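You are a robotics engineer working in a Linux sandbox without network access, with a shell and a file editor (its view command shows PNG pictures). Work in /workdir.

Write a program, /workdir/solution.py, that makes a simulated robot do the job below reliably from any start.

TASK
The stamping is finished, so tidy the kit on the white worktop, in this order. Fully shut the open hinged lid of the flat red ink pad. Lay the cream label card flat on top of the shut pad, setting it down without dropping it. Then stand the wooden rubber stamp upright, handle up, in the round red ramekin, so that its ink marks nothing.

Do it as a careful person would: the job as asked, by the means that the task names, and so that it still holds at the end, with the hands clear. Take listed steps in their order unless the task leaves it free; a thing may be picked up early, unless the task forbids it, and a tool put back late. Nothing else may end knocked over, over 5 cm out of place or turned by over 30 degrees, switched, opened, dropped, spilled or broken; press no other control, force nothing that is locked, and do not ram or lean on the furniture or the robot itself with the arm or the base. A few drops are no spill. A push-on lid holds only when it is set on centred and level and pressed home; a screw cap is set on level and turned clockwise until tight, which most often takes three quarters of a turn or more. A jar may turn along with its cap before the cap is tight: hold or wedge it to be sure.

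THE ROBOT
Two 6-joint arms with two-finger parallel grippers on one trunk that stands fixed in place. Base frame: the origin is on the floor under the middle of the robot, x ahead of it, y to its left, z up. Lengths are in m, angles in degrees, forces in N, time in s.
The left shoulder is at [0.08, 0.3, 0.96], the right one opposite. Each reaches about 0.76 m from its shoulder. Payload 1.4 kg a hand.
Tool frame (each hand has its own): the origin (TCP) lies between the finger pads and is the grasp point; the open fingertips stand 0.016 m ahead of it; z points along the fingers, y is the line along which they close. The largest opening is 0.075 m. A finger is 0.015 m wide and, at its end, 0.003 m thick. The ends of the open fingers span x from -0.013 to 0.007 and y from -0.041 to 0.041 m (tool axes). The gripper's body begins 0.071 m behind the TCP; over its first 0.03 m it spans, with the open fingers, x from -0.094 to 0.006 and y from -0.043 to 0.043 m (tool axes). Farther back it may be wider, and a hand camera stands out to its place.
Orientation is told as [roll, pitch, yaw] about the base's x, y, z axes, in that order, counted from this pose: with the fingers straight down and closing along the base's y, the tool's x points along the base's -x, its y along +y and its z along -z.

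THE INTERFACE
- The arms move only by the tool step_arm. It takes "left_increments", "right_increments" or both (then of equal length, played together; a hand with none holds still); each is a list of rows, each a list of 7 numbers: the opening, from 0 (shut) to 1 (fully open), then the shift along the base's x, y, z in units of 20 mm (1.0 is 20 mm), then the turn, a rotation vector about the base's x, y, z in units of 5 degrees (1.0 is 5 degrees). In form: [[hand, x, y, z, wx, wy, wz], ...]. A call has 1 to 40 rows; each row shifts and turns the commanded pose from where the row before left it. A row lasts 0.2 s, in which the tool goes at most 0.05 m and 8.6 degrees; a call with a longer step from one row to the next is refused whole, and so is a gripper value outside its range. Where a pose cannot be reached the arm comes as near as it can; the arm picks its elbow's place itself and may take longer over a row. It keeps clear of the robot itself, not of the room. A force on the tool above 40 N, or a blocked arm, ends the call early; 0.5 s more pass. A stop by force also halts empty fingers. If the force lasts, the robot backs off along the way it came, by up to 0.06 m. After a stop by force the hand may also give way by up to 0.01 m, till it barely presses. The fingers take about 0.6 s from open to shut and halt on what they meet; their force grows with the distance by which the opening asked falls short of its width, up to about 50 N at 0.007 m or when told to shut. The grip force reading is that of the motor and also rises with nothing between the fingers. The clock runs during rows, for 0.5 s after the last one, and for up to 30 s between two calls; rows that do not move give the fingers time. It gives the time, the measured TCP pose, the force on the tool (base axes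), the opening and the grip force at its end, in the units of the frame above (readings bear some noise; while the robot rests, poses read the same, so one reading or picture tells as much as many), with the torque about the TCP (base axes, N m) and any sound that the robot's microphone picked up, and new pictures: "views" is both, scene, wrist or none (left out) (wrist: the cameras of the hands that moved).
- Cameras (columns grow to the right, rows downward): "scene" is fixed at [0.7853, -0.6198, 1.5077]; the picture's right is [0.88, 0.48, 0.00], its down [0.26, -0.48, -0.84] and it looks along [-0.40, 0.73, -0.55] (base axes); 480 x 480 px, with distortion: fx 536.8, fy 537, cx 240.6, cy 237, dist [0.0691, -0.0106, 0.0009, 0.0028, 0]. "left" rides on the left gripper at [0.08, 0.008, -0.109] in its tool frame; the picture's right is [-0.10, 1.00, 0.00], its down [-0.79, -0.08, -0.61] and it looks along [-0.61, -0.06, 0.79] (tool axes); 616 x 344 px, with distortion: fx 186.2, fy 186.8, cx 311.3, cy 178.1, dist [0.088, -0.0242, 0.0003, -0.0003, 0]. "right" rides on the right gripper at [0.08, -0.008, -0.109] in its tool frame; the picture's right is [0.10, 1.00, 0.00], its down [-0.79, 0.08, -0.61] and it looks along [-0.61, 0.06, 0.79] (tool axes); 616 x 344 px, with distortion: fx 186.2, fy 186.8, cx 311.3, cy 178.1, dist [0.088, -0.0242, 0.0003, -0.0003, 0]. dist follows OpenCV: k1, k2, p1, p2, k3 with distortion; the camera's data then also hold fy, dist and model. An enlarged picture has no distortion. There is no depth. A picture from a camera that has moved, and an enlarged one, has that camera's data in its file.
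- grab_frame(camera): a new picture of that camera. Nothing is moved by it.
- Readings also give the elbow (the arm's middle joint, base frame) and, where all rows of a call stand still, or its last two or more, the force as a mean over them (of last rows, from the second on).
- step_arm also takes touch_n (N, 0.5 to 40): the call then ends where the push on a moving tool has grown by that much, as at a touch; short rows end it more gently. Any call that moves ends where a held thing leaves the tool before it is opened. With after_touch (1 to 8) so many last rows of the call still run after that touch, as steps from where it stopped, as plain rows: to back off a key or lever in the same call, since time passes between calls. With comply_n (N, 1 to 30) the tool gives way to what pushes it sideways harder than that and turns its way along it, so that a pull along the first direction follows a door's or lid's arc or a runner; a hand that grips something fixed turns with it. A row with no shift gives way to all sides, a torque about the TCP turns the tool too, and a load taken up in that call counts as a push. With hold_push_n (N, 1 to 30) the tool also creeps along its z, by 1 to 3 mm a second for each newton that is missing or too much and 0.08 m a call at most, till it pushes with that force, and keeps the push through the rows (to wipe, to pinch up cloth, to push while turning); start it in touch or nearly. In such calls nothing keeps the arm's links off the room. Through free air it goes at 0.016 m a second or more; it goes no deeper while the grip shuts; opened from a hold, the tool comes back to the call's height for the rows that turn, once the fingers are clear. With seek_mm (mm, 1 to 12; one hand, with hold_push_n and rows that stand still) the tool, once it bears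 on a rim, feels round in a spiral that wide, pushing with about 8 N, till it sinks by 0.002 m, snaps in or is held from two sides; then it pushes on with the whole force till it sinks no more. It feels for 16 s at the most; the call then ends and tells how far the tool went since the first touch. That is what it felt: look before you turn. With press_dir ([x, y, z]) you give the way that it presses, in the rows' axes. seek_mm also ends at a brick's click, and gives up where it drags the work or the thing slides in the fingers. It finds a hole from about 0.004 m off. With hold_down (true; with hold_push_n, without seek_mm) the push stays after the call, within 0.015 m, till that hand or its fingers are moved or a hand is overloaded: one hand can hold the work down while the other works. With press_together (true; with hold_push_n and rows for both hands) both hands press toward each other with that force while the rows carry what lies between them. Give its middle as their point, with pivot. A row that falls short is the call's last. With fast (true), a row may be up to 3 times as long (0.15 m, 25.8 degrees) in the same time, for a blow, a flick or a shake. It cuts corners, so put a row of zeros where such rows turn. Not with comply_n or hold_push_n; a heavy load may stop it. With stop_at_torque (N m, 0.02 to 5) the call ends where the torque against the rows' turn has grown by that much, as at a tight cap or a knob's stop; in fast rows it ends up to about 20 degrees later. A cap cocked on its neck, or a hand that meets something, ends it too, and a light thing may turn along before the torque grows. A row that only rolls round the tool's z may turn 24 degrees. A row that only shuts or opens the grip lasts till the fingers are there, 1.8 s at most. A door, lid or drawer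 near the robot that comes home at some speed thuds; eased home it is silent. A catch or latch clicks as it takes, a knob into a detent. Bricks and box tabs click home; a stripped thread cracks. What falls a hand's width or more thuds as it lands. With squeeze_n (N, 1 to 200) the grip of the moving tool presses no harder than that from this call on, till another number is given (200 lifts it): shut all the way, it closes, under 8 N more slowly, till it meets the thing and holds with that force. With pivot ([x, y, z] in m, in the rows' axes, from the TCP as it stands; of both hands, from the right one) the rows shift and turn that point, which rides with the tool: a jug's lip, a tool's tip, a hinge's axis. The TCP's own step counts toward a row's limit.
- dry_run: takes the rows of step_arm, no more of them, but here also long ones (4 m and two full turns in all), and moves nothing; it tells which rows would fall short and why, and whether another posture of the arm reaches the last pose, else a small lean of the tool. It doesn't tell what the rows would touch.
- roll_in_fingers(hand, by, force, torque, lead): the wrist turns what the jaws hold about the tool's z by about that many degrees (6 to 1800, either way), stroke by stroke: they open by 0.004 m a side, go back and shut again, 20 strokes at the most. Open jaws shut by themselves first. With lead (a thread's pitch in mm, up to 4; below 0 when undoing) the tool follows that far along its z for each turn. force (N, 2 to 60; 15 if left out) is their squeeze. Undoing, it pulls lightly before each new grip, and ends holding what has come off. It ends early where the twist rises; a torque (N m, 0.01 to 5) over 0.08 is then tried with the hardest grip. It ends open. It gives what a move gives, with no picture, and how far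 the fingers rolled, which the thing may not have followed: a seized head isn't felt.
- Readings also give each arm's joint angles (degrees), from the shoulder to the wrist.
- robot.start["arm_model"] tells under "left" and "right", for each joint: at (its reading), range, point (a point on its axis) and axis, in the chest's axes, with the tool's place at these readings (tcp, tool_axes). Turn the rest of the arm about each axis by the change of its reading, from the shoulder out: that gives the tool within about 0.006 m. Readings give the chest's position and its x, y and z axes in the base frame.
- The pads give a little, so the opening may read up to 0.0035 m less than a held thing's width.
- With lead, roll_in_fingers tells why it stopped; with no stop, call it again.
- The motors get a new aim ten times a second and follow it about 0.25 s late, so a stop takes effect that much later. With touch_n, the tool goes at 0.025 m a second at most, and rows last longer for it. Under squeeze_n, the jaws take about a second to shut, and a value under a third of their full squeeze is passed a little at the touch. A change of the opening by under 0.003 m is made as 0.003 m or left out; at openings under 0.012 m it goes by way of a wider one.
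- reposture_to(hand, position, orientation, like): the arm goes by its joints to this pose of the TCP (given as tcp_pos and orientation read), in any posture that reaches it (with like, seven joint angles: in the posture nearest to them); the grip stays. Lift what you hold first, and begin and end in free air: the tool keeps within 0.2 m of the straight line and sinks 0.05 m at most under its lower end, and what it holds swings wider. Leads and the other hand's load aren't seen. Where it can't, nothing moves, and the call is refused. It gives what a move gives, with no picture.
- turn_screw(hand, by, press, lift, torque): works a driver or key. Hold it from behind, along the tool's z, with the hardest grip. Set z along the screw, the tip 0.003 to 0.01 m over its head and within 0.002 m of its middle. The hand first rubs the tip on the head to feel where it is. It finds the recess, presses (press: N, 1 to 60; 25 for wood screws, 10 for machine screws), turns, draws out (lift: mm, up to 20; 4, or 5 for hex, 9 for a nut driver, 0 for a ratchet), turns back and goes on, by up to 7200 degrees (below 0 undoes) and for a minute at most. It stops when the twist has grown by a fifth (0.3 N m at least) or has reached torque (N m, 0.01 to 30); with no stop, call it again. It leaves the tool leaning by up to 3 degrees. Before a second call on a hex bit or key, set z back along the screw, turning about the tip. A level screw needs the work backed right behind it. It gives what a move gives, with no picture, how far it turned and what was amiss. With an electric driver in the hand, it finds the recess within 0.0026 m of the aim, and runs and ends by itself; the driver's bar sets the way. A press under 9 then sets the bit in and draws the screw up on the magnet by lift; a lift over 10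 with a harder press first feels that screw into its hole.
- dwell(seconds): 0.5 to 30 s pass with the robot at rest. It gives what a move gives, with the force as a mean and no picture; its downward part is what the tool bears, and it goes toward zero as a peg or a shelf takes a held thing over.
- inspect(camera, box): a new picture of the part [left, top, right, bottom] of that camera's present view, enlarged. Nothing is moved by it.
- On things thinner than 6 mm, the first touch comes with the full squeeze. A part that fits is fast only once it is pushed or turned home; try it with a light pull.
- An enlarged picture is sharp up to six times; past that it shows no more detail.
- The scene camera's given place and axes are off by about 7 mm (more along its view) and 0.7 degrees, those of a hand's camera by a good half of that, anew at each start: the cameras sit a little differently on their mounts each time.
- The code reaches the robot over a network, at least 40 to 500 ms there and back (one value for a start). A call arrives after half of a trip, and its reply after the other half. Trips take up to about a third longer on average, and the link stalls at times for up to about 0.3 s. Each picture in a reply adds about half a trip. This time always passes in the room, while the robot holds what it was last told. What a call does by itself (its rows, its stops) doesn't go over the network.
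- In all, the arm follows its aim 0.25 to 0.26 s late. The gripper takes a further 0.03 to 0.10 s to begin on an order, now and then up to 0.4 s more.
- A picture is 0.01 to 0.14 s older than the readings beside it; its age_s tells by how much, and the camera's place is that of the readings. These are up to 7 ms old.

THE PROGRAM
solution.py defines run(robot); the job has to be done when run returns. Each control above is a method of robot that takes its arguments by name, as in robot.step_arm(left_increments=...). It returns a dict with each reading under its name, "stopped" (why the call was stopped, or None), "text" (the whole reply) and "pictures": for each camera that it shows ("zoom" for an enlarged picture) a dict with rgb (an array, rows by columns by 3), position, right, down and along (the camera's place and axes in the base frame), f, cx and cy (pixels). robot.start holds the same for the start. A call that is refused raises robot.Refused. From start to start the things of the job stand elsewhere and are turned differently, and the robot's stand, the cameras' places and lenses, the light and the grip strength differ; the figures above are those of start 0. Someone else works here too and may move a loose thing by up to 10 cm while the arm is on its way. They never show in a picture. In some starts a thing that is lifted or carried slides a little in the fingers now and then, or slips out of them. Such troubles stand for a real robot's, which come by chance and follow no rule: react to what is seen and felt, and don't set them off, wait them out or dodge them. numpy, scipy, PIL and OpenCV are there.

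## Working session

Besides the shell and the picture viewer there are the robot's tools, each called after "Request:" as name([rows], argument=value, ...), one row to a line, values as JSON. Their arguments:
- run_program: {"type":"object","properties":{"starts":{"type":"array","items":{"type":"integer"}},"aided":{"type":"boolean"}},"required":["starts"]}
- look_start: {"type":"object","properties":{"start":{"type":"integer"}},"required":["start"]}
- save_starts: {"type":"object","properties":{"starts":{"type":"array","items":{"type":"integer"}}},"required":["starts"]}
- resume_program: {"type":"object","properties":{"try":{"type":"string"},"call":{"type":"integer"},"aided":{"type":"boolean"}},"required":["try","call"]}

Start 0 reads:
time_s: 0.0
left_tcp_pos: [0.3044, 0.3002, 0.8864]
left_orientation: [-0.3, 0.3, 0.0]
left_contact_force: [0.0, 0.2, 0.2]
left_moment: [0.0, 0.0, -0.01]
left_grip_width: 0.0749
left_gripper_force: 0.0
left_joint angles: [-0.2, 7.8, 0.0, 118.1, 54.4, 89.7, -0.2]
left_elbow: [0.1161, 0.3, 1.2222]
right_tcp_pos: [0.3034, -0.2993, 0.8849]
right_orientation: [0.4, 0.5, 0.2]
right_contact_force: [-1.1, 0.2, 0.5]
right_moment: [0.0, 0.02, -0.01]
right_grip_width: 0.0749
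right_gripper_force: 0.0
right_joint angles: [-0.1, 7.9, 0.0, 118.3, 54.3, 89.6, -0.2]
right_elbow: [0.116, -0.3, 1.2209]
chest position: [-0.0, 0.0001, 0.96]
chest axes: [[1.0, 0.0, 0.0], [0.0, 1.0, 0.0], [0.0, 0.0, 1.0]]
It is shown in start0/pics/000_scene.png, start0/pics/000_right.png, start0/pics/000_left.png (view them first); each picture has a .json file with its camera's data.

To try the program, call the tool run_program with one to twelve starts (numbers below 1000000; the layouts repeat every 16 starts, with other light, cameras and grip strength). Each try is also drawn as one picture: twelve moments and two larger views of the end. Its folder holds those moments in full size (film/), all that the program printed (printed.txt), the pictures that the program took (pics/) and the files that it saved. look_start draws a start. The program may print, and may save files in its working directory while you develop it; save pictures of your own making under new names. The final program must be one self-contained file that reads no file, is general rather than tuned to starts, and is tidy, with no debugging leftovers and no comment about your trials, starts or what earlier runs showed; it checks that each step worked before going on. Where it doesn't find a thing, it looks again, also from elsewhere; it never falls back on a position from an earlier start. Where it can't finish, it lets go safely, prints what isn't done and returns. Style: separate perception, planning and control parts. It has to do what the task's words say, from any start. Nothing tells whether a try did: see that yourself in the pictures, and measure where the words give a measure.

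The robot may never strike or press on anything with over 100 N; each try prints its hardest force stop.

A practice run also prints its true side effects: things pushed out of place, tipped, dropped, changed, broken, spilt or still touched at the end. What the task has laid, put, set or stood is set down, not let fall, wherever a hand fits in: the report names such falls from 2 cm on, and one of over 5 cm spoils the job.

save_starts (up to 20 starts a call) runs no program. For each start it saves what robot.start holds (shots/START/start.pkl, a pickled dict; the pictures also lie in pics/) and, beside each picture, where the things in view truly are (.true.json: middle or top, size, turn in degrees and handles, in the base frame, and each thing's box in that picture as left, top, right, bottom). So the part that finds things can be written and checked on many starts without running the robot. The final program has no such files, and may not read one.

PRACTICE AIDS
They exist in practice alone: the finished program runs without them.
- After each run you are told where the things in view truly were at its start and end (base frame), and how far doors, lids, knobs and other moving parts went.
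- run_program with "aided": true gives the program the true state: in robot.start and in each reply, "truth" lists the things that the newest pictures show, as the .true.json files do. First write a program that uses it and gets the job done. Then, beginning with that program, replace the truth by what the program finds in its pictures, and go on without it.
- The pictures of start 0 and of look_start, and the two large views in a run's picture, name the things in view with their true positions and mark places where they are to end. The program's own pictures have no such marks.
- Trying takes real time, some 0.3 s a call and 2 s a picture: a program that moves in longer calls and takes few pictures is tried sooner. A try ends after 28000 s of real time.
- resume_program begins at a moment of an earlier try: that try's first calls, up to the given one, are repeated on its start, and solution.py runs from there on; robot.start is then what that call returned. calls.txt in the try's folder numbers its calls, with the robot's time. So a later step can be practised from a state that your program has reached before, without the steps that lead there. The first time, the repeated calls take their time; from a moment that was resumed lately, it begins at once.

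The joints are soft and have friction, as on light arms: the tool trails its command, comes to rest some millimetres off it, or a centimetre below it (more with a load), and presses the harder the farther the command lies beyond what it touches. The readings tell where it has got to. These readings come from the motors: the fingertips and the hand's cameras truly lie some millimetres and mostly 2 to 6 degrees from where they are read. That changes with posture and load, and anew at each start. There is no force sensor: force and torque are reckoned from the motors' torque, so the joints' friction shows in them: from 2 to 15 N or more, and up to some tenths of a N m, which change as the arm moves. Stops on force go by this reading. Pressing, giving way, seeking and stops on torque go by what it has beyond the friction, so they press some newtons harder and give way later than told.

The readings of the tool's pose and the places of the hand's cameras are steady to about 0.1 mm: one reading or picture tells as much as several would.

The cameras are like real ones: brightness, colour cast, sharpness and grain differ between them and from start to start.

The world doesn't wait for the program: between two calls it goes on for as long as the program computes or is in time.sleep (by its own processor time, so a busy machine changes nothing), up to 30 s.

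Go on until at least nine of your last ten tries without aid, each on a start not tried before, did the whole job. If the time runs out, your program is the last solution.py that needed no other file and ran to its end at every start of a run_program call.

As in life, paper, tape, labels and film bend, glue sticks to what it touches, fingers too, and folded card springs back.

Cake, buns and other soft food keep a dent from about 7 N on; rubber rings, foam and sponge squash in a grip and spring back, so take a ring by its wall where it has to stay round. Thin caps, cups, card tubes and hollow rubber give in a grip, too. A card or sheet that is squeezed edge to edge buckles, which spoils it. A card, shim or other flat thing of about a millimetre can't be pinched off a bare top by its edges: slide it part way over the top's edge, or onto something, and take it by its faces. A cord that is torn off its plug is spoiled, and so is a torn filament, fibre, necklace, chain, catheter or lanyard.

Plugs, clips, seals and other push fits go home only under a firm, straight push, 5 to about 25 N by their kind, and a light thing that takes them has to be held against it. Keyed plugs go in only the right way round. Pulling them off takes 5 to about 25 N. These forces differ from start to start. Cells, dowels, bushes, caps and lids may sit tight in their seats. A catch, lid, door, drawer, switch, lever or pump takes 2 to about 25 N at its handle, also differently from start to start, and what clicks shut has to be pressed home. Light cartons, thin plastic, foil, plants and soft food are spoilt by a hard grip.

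```bash
cd /workdir; ls -laR . | head -50; cat start0/pics/*.json; nproc; free -g; python3 -c "import cv2, scipy, numpy; print(cv2.__version__, scipy.__version__, numpy.__version__)"; pip list 2>/dev/null
```

```text
.:
total 16
drwxr-xr-x  4 agent agent 4096 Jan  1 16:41 .
drwxr-xr-x 22 root  root  4096 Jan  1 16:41 ..
drwxr-xr-x  2 agent agent 4096 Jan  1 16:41 pics
drwxr-xr-x  3 agent agent 4096 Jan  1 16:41 start0

./pics:
total 8
drwxr-xr-x 2 agent agent 4096 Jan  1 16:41 .
drwxr-xr-x 4 agent agent 4096 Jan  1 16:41 ..

./start0:
total 12
drwxr-xr-x 3 agent agent 4096 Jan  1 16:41 .
drwxr-xr-x 4 agent agent 4096 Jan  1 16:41 ..
drwxr-xr-x 2 agent agent 4096 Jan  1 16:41 pics

./start0/pics:
total 920
drwxr-xr-x 2 agent agent   4096 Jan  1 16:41 .
drwxr-xr-x 3 agent agent   4096 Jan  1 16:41 ..
-rw-r--r-- 1 agent agent    276 Jan  1  1970 000_left.json
-rw-r--r-- 1 agent agent 247586 Jan  1  1970 000_left.png
-rw-r--r-- 1 agent agent    275 Jan  1  1970 000_right.json
-rw-r--r-- 1 agent agent 321344 Jan  1  1970 000_right.png
-rw-r--r-- 1 agent agent    276 Jan  1  1970 000_scene.json
-rw-r--r-- 1 agent agent 347432 Jan  1  1970 000_scene.png
{"position": [0.2248, 0.3088, 0.9963], "right": [0.0981, 0.9952, -0.0081], "down": [0.7905, -0.073, 0.6081], "along": [0.6046, -0.066, -0.7938], "f": 186.2, "cx": 311.3, "cy": 178.1, "fy": 186.8, "dist": [0.088, -0.0242, 0.0003, -0.0003, 0], "model": "radial", "age_s": 0.038}{"position": [0.2255, -0.3079, 0.9943], "right": [-0.0994, 0.9951, 0.0062], "down": [0.793, 0.0755, 0.6046], "along": [0.6011, 0.065, -0.7966], "f": 186.2, "cx": 311.3, "cy": 178.1, "fy": 186.8, "dist": [0.088, -0.0242, 0.0003, -0.0003, 0], "model": "radial", "age_s": 0.025}{"position": [0.7853, -0.6198, 1.5077], "right": [0.8753, 0.4835, 0.0], "down": [0.2649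, -0.4795, -0.8366], "along": [-0.4045, 0.7323, -0.5478], "f": 536.8, "cx": 240.6, "cy": 237.0, "fy": 537.0, "dist": [0.0691, -0.0106, 0.0009, 0.0028, 0], "model": "radial", "age_s": 0.049}2
               total        used        free      shared  buff/cache   available
Mem:               3           0           3           0           0           3
Swap:              0           0           0
4.12.0 1.16.1 2.3.5
```

View /workdir/start0/pics/000_scene.png

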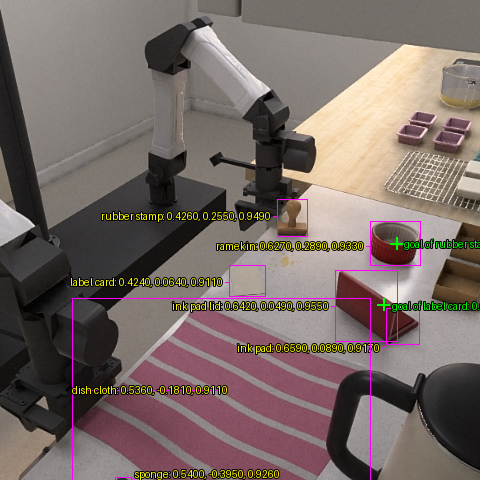

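View /workdir/start0/pics/000_right.png

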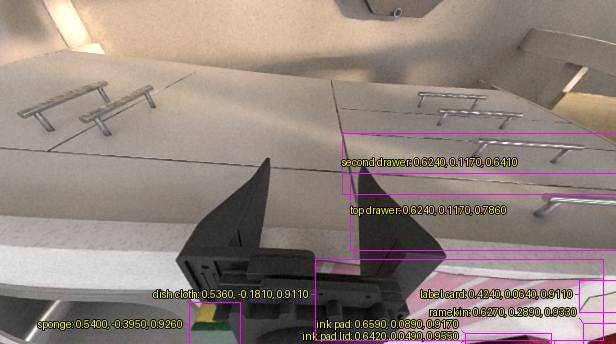

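View /workdir/start0/pics/000_left.png

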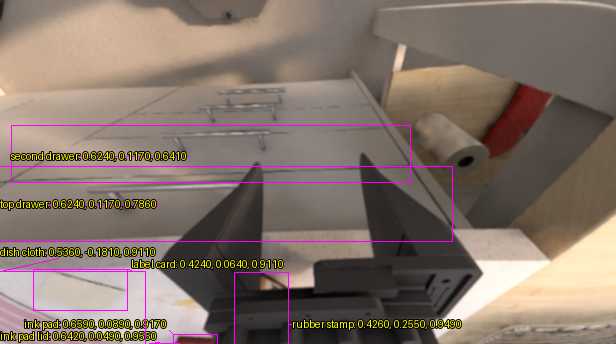

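Request:
save_starts(starts=[0,1,2,3,4,5,6,7,8,9,10,11,12,13,14,15])

```text
shots/0: start.pkl, pics/000_scene.true.json, pics/000_right.true.json, pics/000_left.true.json
shots/1: start.pkl, pics/000_scene.true.json, pics/000_right.true.json, pics/000_left.true.json
shots/2: start.pkl, pics/000_scene.true.json, pics/000_right.true.json, pics/000_left.true.json
shots/3: start.pkl, pics/000_scene.true.json, pics/000_right.true.json, pics/000_left.true.json
shots/4: start.pkl, pics/000_scene.true.json, pics/000_right.true.json, pics/000_left.true.json
shots/5: start.pkl, pics/000_scene.true.json, pics/000_right.true.json, pics/000_left.true.json
shots/6: start.pkl, pics/000_scene.true.json, pics/000_right.true.json, pics/000_left.true.json
shots/7: start.pkl, pics/000_scene.true.json, pics/000_right.true.json, pics/000_left.true.json
shots/8: start.pkl, pics/000_scene.true.json, pics/000_right.true.json, pics/000_left.true.json
shots/9: start.pkl, pics/000_scene.true.json, pics/000_right.true.json, pics/000_left.true.json
shots/10: start.pkl, pics/000_scene.true.json, pics/000_right.true.json, pics/000_left.true.json
shots/11: start.pkl, pics/000_scene.true.json, pics/000_right.true.json, pics/000_left.true.json
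shots/12: start.pkl, pics/000_scene.true.json, pics/000_right.true.json, pics/000_left.true.json
shots/13: start.pkl, pics/000_scene.true.json, pics/000_right.true.json, pics/000_left.true.json
shots/14: start.pkl, pics/000_scene.true.json, pics/000_right.true.json, pics/000_left.true.json
shots/15: start.pkl, pics/000_scene.true.json, pics/000_right.true.json, pics/000_left.true.json
```

```bash
cd /workdir; ls shots/0 shots/0/pics; cat shots/0/pics/000_scene.true.json; echo; python3 -c "
import pickle
d=pickle.load(open('shots/0/start.pkl','rb'))
for k,v in d.items():
    if k=='pictures':
        for c,p in v.items(): print(c,{a:(b if a!='rgb' else b.shape) for a,b in p.items()})
    else: print(k,v)
"
python3 -c "
from PIL import Image
for k in range(4):
    im=Image.new('RGB',(1440,1440))
    for i in range(4):
        im.paste(Image.open(f'shots/{k*4+i}/pics/000_scene.png').resize((720,720),Image.LANCZOS),((i%2)*720,(i//2)*720))
    im.save(f'pics/sheet{k}.png')
"
```

```text
shots/0:
pics
start.pkl

shots/0/pics:
000_left.json
000_left.png
000_left.true.json
000_right.json
000_right.png
000_right.true.json
000_scene.json
000_scene.png
000_scene.true.json
{"time_s": 0.0, "things": [{"name": "ink pad lid", "centre": [0.642, 0.049, 0.955], "moves": "turns", "axis": [0.92, -0.39, 0.0], "pivot": [0.645, 0.056, 0.919], "now": 92.2, "shut_open": [0.0, 180.0], "box": [335, 270, 397, 341]}, {"name": "label card", "centre": [0.424, 0.064, 0.911], "size": [0.085, 0.055, 0.001], "yaw": 127.0, "tilt": 0, "foot_top_z": [0.91, 0.911], "box": [229, 265, 265, 296]}, {"name": "ink pad", "centre": [0.659, 0.089, 0.917], "size": [0.11, 0.075, 0.014], "yaw": 157.0, "tilt": 0, "foot_top_z": [0.91, 0.924], "box": [386, 308, 419, 344]}, {"name": "rubber stamp", "centre": [0.426, 0.255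, 0.949], "size": [0.062, 0.032, 0.078], "yaw": -152.0, "tilt": 0, "foot_top_z": [0.91, 0.988], "handles": [[0.426, 0.255, 0.971]], "box": [277, 199, 307, 236]}, {"name": "ramekin", "centre": [0.627, 0.289, 0.933], "size": [0.09, 0.088, 0.046], "yaw": -110.0, "tilt": 0, "foot_top_z": [0.91, 0.956], "box": [370, 221, 420, 265]}, {"name": "sponge", "centre": [0.54, -0.395, 0.926], "corners": [[0.585, -0.425, 0.939], [0.585, -0.365, 0.913], [0.495, -0.365, 0.913], [0.495, -0.425, 0.913]], "top_z": 0.942, "box": [115, 477, 131, 482]}, {"name": "dish cloth", "centre": [0.536, -0.181, 0.911], "corners": [[0.682, -0.333, 0.911], [0.684, -0.031, 0.911], [0.381, -0.022, 0.911], [0.378, -0.325, 0.911]], "top_z": 0.912, "own_corners": [[0.381, -0.022, 0.911], [0.378, -0.325, 0.911], [0.682, -0.333, 0.911], [0.684, -0.031, 0.911]], "lies_open": 1.0, "box": [72, 298, 370, 482]}, {"name": "top drawer", "centre": [0.624, 0.117, 0.786], "handles": [[0.38, 0.117, 0.805]], "moves": "slides", "axis": [-1.0, 0.0, 0.0], "now": 0.0, "shut_open": [0.0, 0.475]}, {"name": "second drawer", "centre": [0.624, 0.117, 0.641], "handles": [[0.38, 0.117, 0.659]], "moves": "slides", "axis": [-1.0, 0.0, 0.0], "now": 0.0, "shut_open": [0.0, 0.475]}]}
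stopped None
text time_s: 0.0
left_tcp_pos: [0.3044, 0.3002, 0.8864]
left_orientation: [-0.3, 0.3, 0.0]
left_contact_force: [0.0, 0.2, 0.2]
left_moment: [0.0, 0.0, -0.01]
left_grip_width: 0.0749
left_gripper_force: 0.0
left_joint angles: [-0.2, 7.8, 0.0, 118.1, 54.4, 89.7, -0.2]
left_elbow: [0.1161, 0.3, 1.2222]
right_tcp_pos: [0.3034, -0.2993, 0.8849]
right_orientation: [0.4, 0.5, 0.2]
right_contact_force: [-1.1, 0.2, 0.5]
right_moment: [0.0, 0.02, -0.01]
right_grip_width: 0.0749
right_gripper_force: 0.0
right_joint angles: [-0.1, 7.9, 0.0, 118.3, 54.3, 89.6, -0.2]
right_elbow: [0.116, -0.3, 1.2209]
chest position: [-0.0, 0.0001, 0.96]
chest axes: [[1.0, 0.0, 0.0], [0.0, 1.0, 0.0], [0.0, 0.0, 1.0]]
time_s 0.0
left_tcp_pos [0.3044, 0.3002, 0.8864]
left_orientation [-0.3, 0.3, 0.0]
left_contact_force [0.0, 0.2, 0.2]
left_moment [0.0, 0.0, -0.01]
left_grip_width 0.0749
left_gripper_force 0.0
left_joint angles [-0.2, 7.8, 0.0, 118.1, 54.4, 89.7, -0.2]
left_elbow [0.1161, 0.3, 1.2222]
right_tcp_pos [0.3034, -0.2993, 0.8849]
right_orientation [0.4, 0.5, 0.2]
right_contact_force [-1.1, 0.2, 0.5]
right_moment [0.0, 0.02, -0.01]
right_grip_width 0.0749
right_gripper_force 0.0
right_joint angles [-0.1, 7.9, 0.0, 118.3, 54.3, 89.6, -0.2]
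right_elbow [0.116, -0.3, 1.2209]
chest position [-0.0, 0.0001, 0.96]
chest axes [[1.0, 0.0, 0.0], [0.0, 1.0, 0.0], [0.0, 0.0, 1.0]]
scene {'position': array([ 0.7853, -0.6198,  1.5077]), 'right': array([0.8753, 0.4835, 0.    ]), 'down': array([ 0.2649, -0.4795, -0.8366]), 'along': array([-0.4045,  0.7323, -0.5478]), 'f': 536.8, 'cx': 240.6, 'cy': 237.0, 'fy': 537.0, 'dist': array([ 0.0691, -0.0106,  0.0009,  0.0028,  0.    ]), 'model': 'radial', 'age_s': 0.049, 'rgb': (480, 480, 3)}
right {'position': array([ 0.2255, -0.3079,  0.9943]), 'right': array([-0.0994,  0.9951,  0.0062]), 'down': array([0.793 , 0.0755, 0.6046]), 'along': array([ 0.6011,  0.065 , -0.7966]), 'f': 186.2, 'cx': 311.3, 'cy': 178.1, 'fy': 186.8, 'dist': array([ 0.088 , -0.0242,  0.0003, -0.0003,  0.    ]), 'model': 'radial', 'age_s': 0.025, 'rgb': (344, 616, 3)}
left {'position': array([0.2248, 0.3088, 0.9963]), 'right': array([ 0.0981,  0.9952, -0.0081]), 'down': array([ 0.7905, -0.073 ,  0.6081]), 'along': array([ 0.6046, -0.066 , -0.7938]), 'f': 186.2, 'cx': 311.3, 'cy': 178.1, 'fy': 186.8, 'dist': array([ 0.088 , -0.0242,  0.0003, -0.0003,  0.    ]), 'model': 'radial', 'age_s': 0.038, 'rgb': (344, 616, 3)}
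arm_model {'left': {'at': [-0.22, 7.79, 0.0, 118.07, 54.41, 89.66, -0.25], 'range': [[-148.0, 173.0], [-88.0, 118.0], [0.0, 0.0], [2.0, 175.0], [-88.0, 88.0], [2.0, 178.0], [-118.0, 118.0]], 'point': [[0.06, 0.3, -0.0409], [0.08, 0.3001, 0.0], [0.08, 0.3001, 0.0], [0.1158, 0.3002, 0.2616], [0.3495, 0.3011, 0.1667], [0.3886, 0.3013, 0.0925], [0.349, 0.3009, 0.0574]], 'axis': [[0.0, 0.0, -1.0], [-0.0039, 1.0, 0.0], [0.0, 0.0, 0.0], [-0.0039, 1.0, 0.0], [-0.0039, 1.0, 0.0], [1.0, 0.0039, -0.0048], [0.0048, 0.0059, 1.0]], 'slides': [False, False, False, False, False, False, False], 'tcp': [0.3043, 0.3001, -0.0734], 'tool_axes': [[-1.0, 0.0004, 0.0048], [0.0004, 1.0, -0.0059], [-0.0048, -0.0059, -1.0]]}, 'right': {'at': [-0.07, 7.95, 0.0, 118.32, 54.25, 89.61, -0.22], 'range': [[-148.0, 173.0], [-88.0, 118.0], [0.0, 0.0], [2.0, 175.0], [-88.0, 88.0], [2.0, 178.0], [-118.0, 118.0]], 'point': [[0.06, -0.3, -0.0409], [0.08, -0.3, 0.0], [0.08, -0.3, 0.0], [0.1165, -0.3, 0.2615], [0.3495, -0.3003, 0.1649], [0.3884, -0.3004, 0.0906], [0.3486, -0.3001, 0.0556]], 'axis': [[0.0, 0.0, 1.0], [0.0012, 1.0, 0.0], [0.0, 0.0, 0.0], [0.0012, 1.0, 0.0], [0.0012, 1.0, 0.0], [-1.0, 0.0012, 0.009], [-0.0089, 0.0068, -0.9999]], 'slides': [False, False, False, False, False, False, False], 'tcp': [0.3034, -0.2993, -0.075], 'tool_axes': [[-1.0, -0.0027, 0.0089], [-0.0026, 1.0, 0.0068], [-0.0089, 0.0068, -0.9999]]}}
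```

View /workdir/pics/sheet0.png

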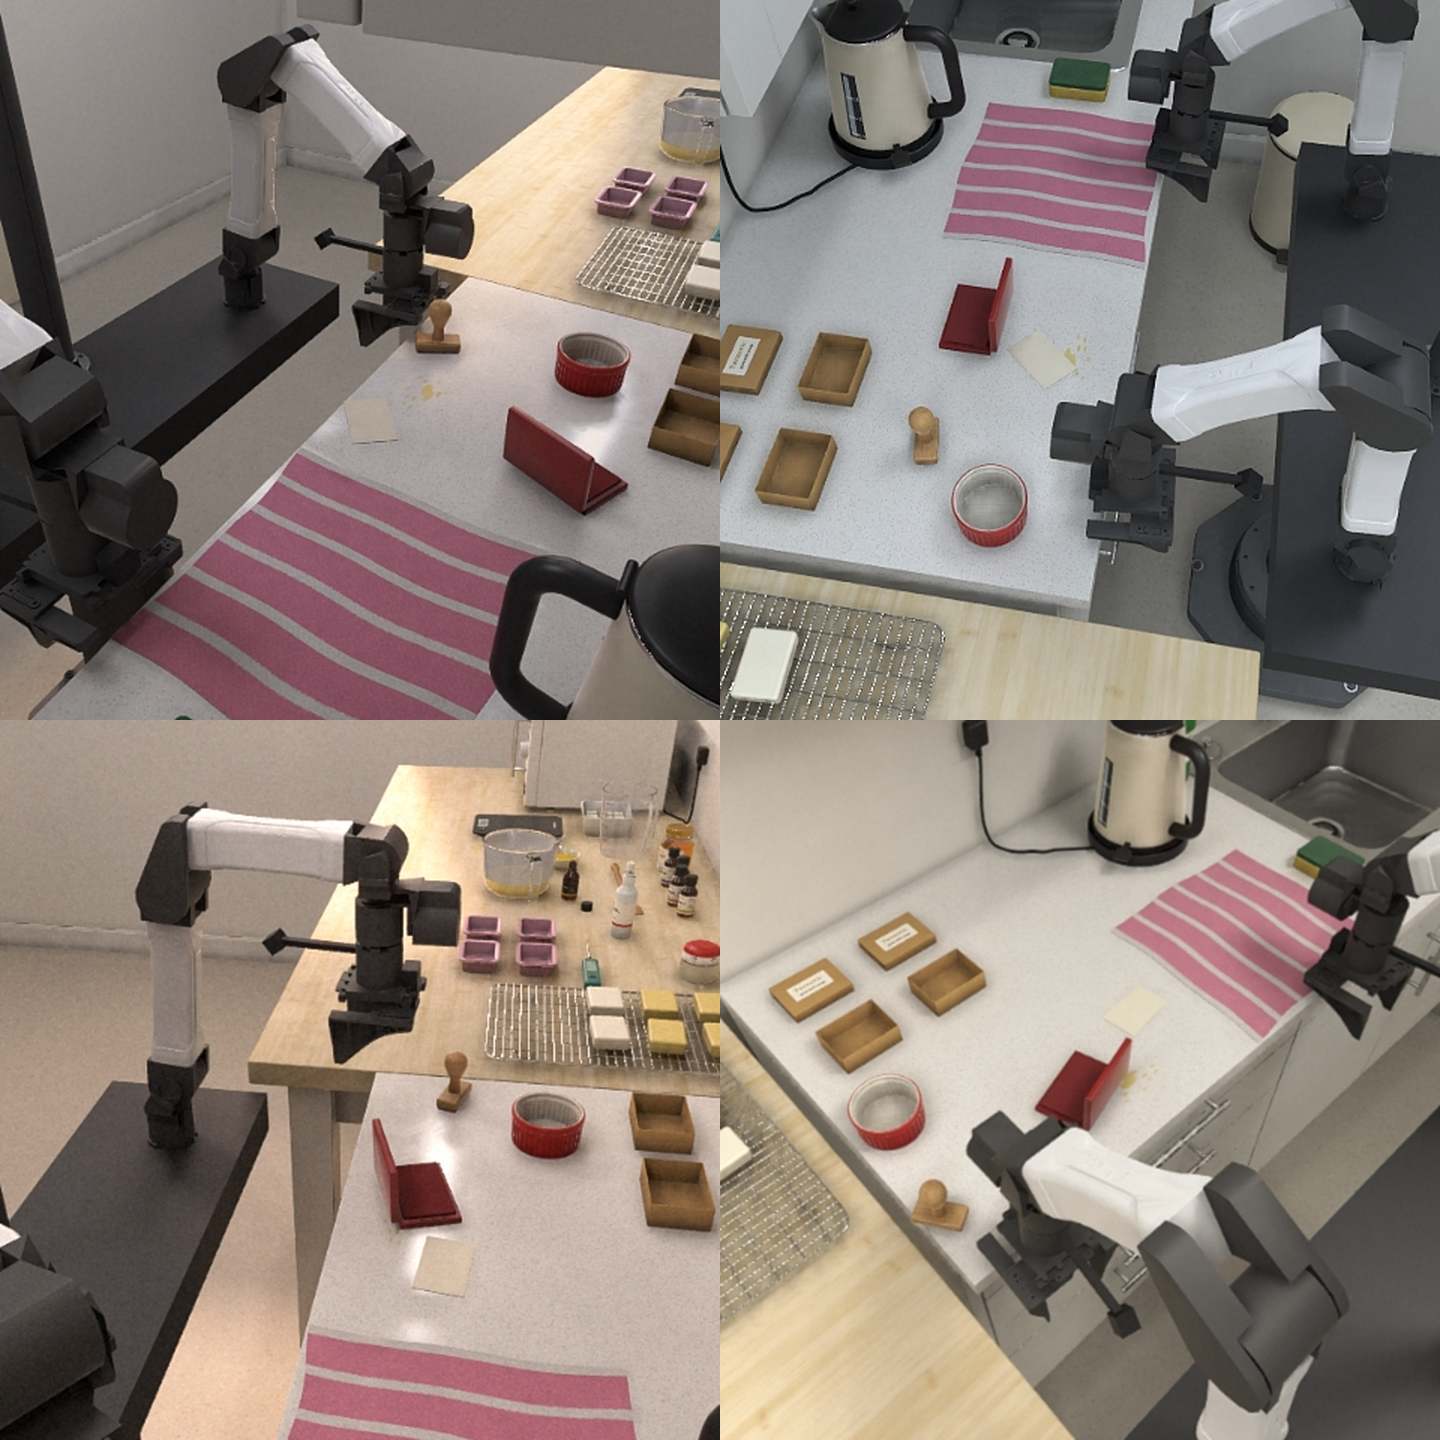

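View /workdir/pics/sheet1.png

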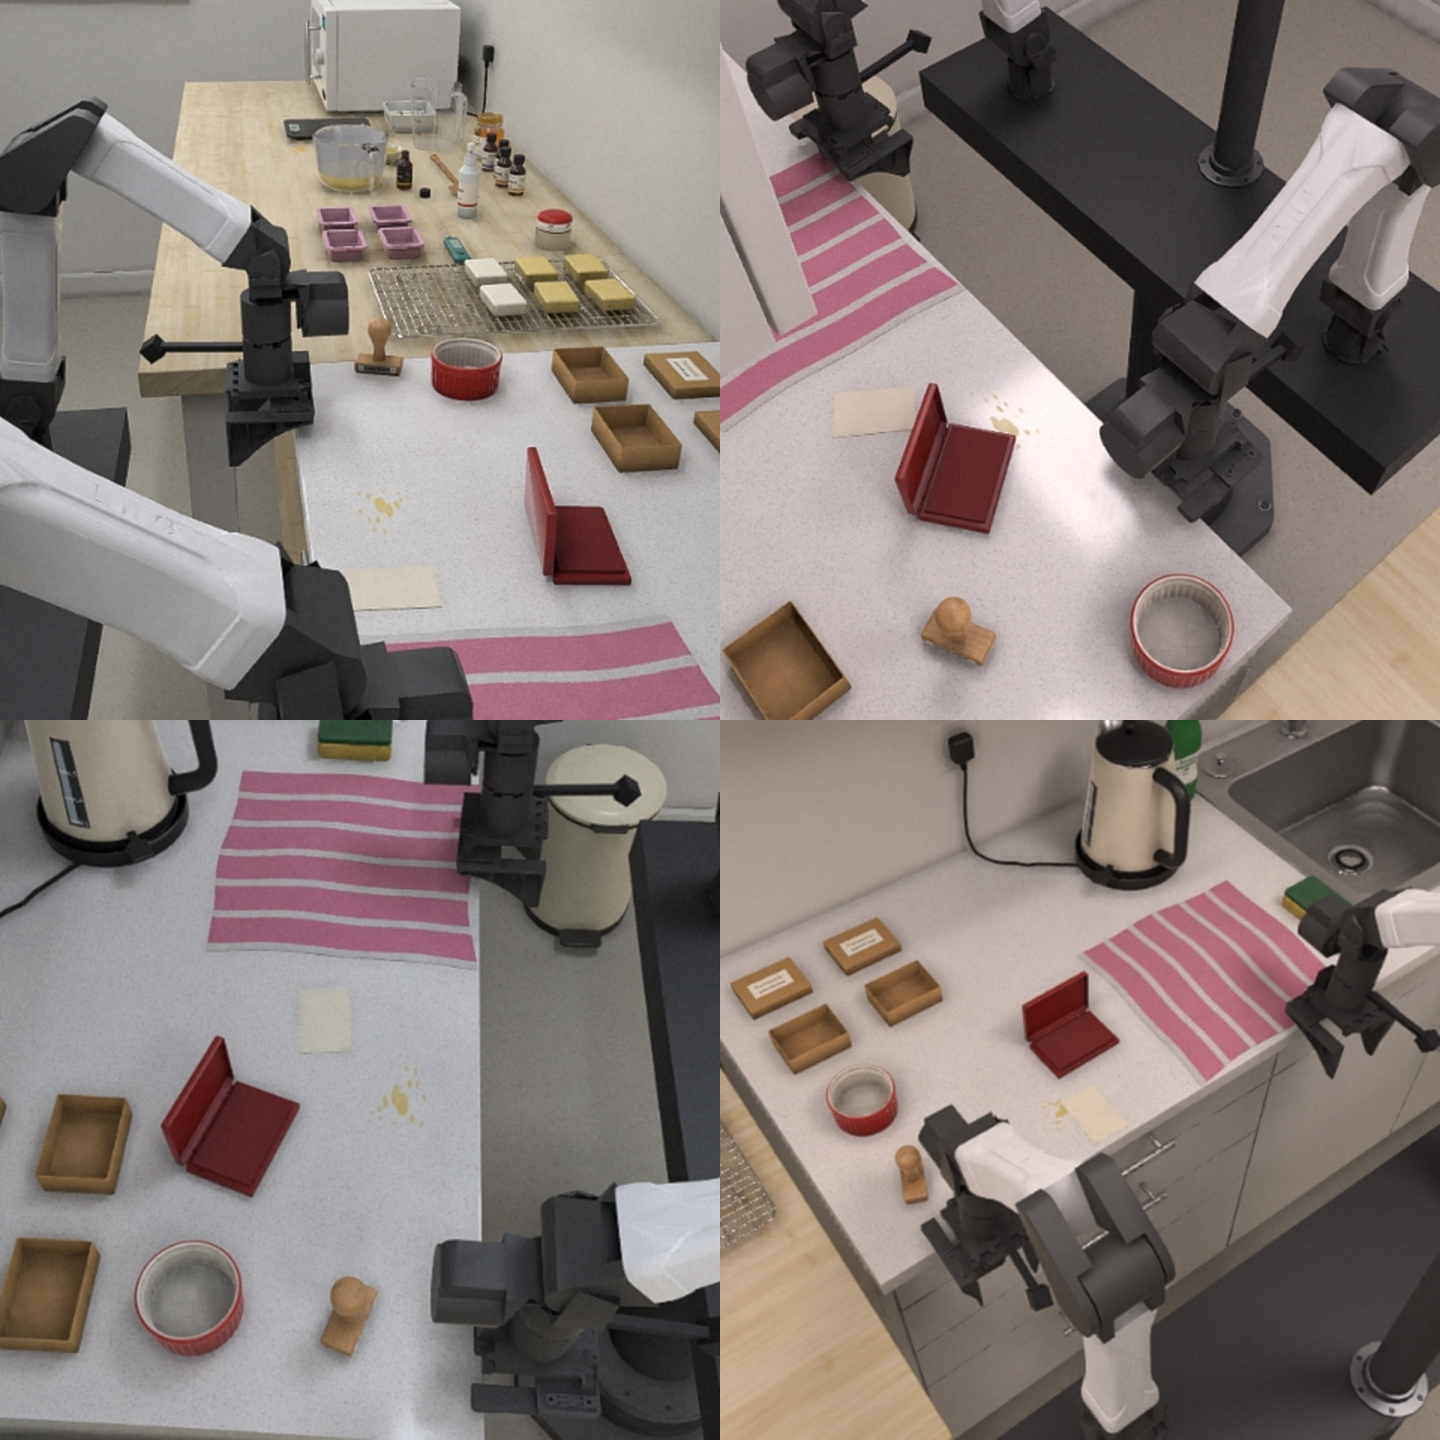

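View /workdir/pics/sheet2.png

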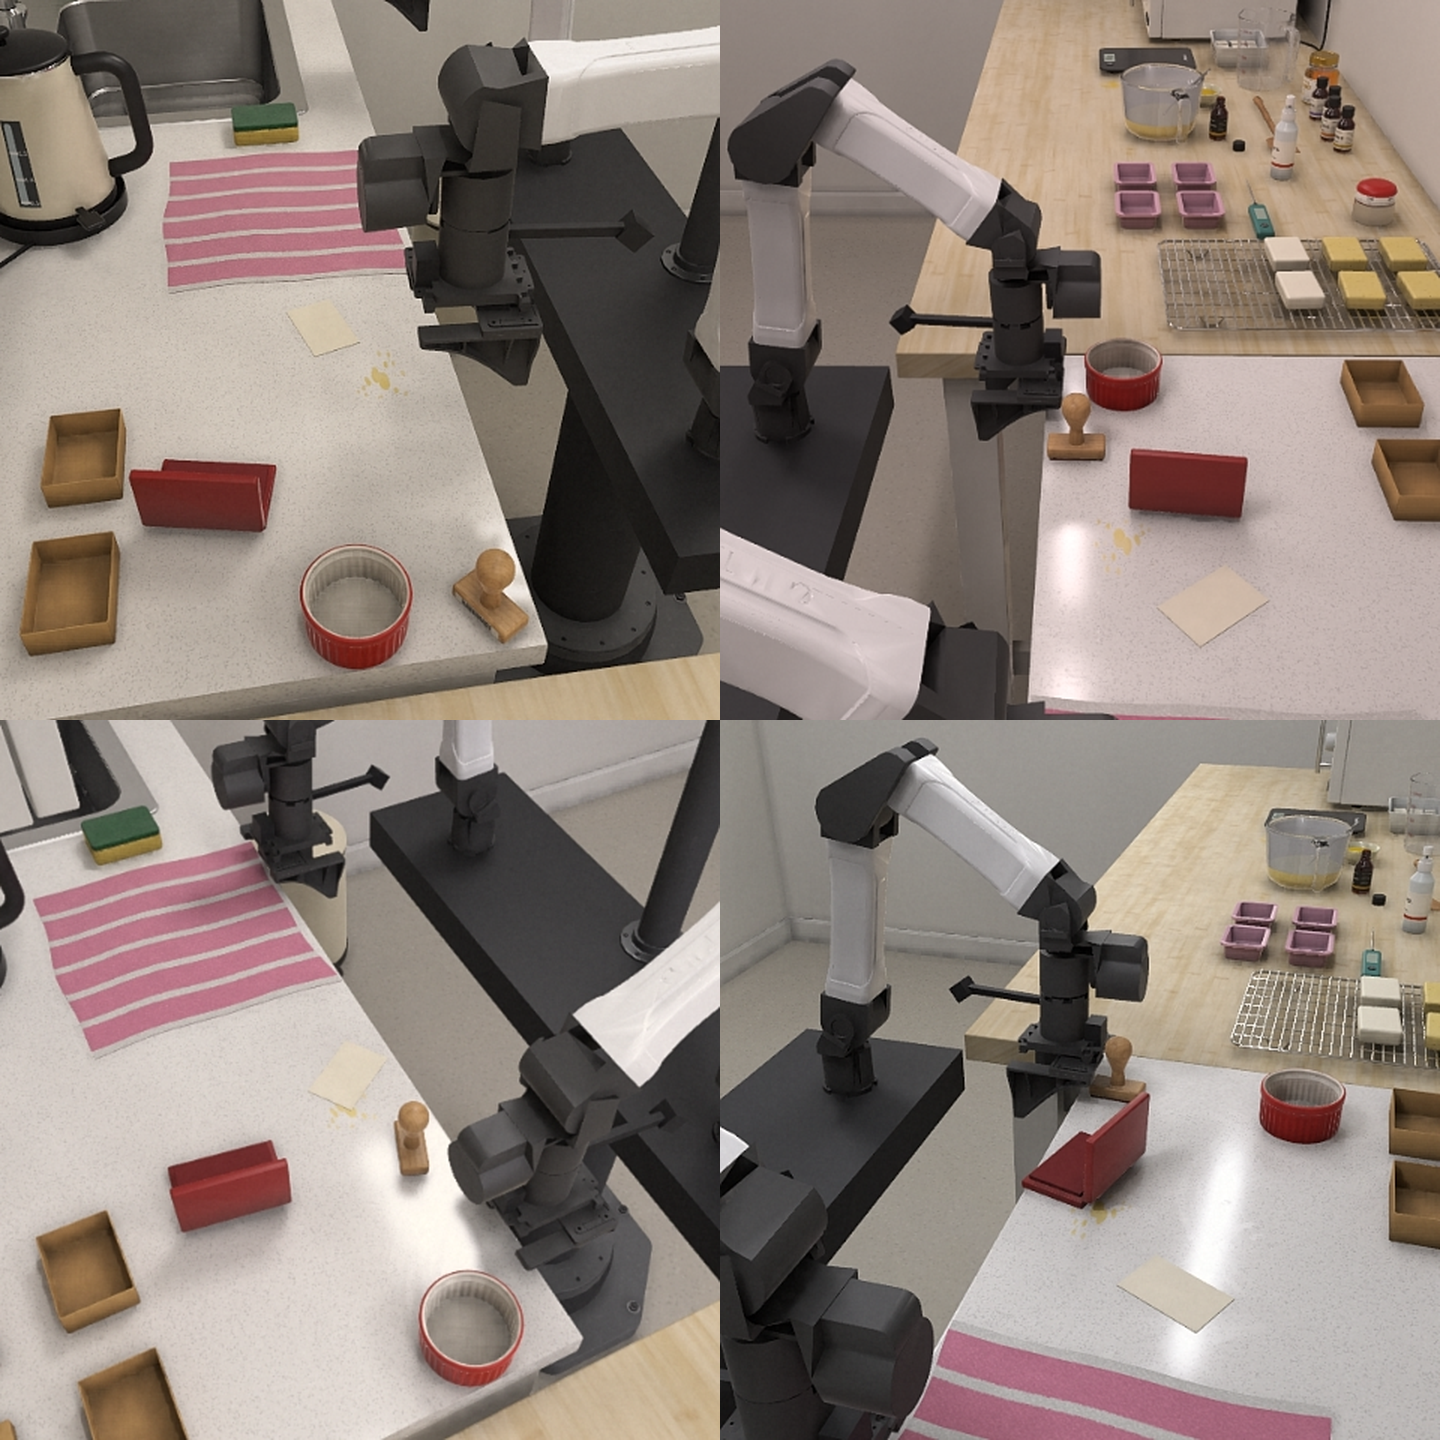

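View /workdir/pics/sheet3.png

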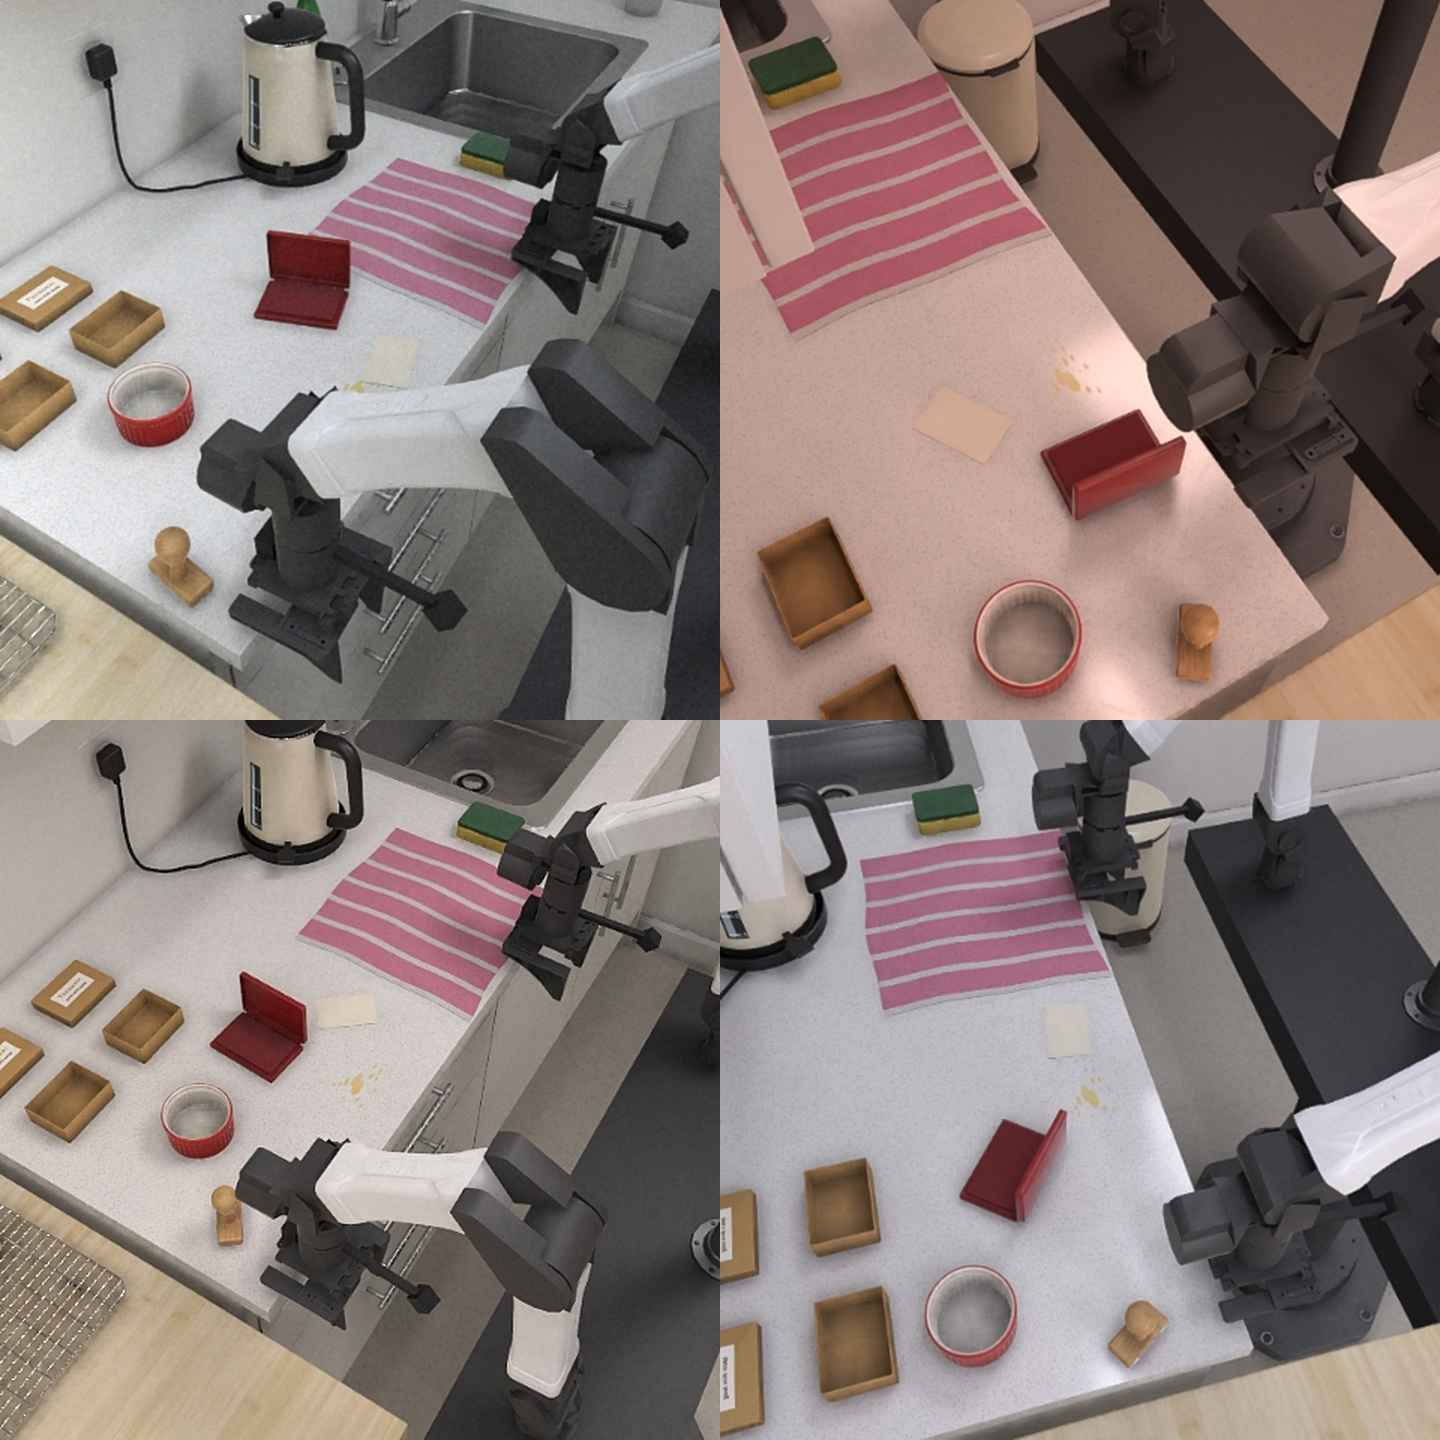

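```bash
cd /workdir; python3 -c "
import pickle,json
for s in range(16):
    d=pickle.load(open(f'shots/{s}/start.pkl','rb'))
    T={}
    for c in ['scene','left','right']:
        for t in json.load(open(f'shots/{s}/pics/000_{c}.true.json'))['things']: T.setdefault(t['name'],t)
    print(s,'L',d['left_tcp_pos'],'cam',d['scene']['position'],round(d['scene']['f']), d['chest position'])
    for n in ['ink pad','label card','rubber stamp','ramekin']:
        t=T.get(n)
        print('   ',n,t and (t['centre'],t['size'],t['yaw'],t['foot_top_z'][0]),end='')
        if n=='ink pad': l=T['ink pad lid']; print(' lid',l['pivot'],l['axis'],l['now'],end='')
        print()
    if 'dish cloth' in T: print('    cloth',[c[:2] for c in T['dish cloth']['corners']], 'drawer', T.get('top drawer',{}).get('handles'),T.get('top drawer',{}).get('axis'))
"
```

```text
Traceback (most recent call last):
  File "<string>", line 8, in <module>
    print(s,'L',d['left_tcp_pos'],'cam',d['scene']['position'],round(d['scene']['f']), d['chest position'])
                                        ~^^^^^^^^^
KeyError: 'scene'
```

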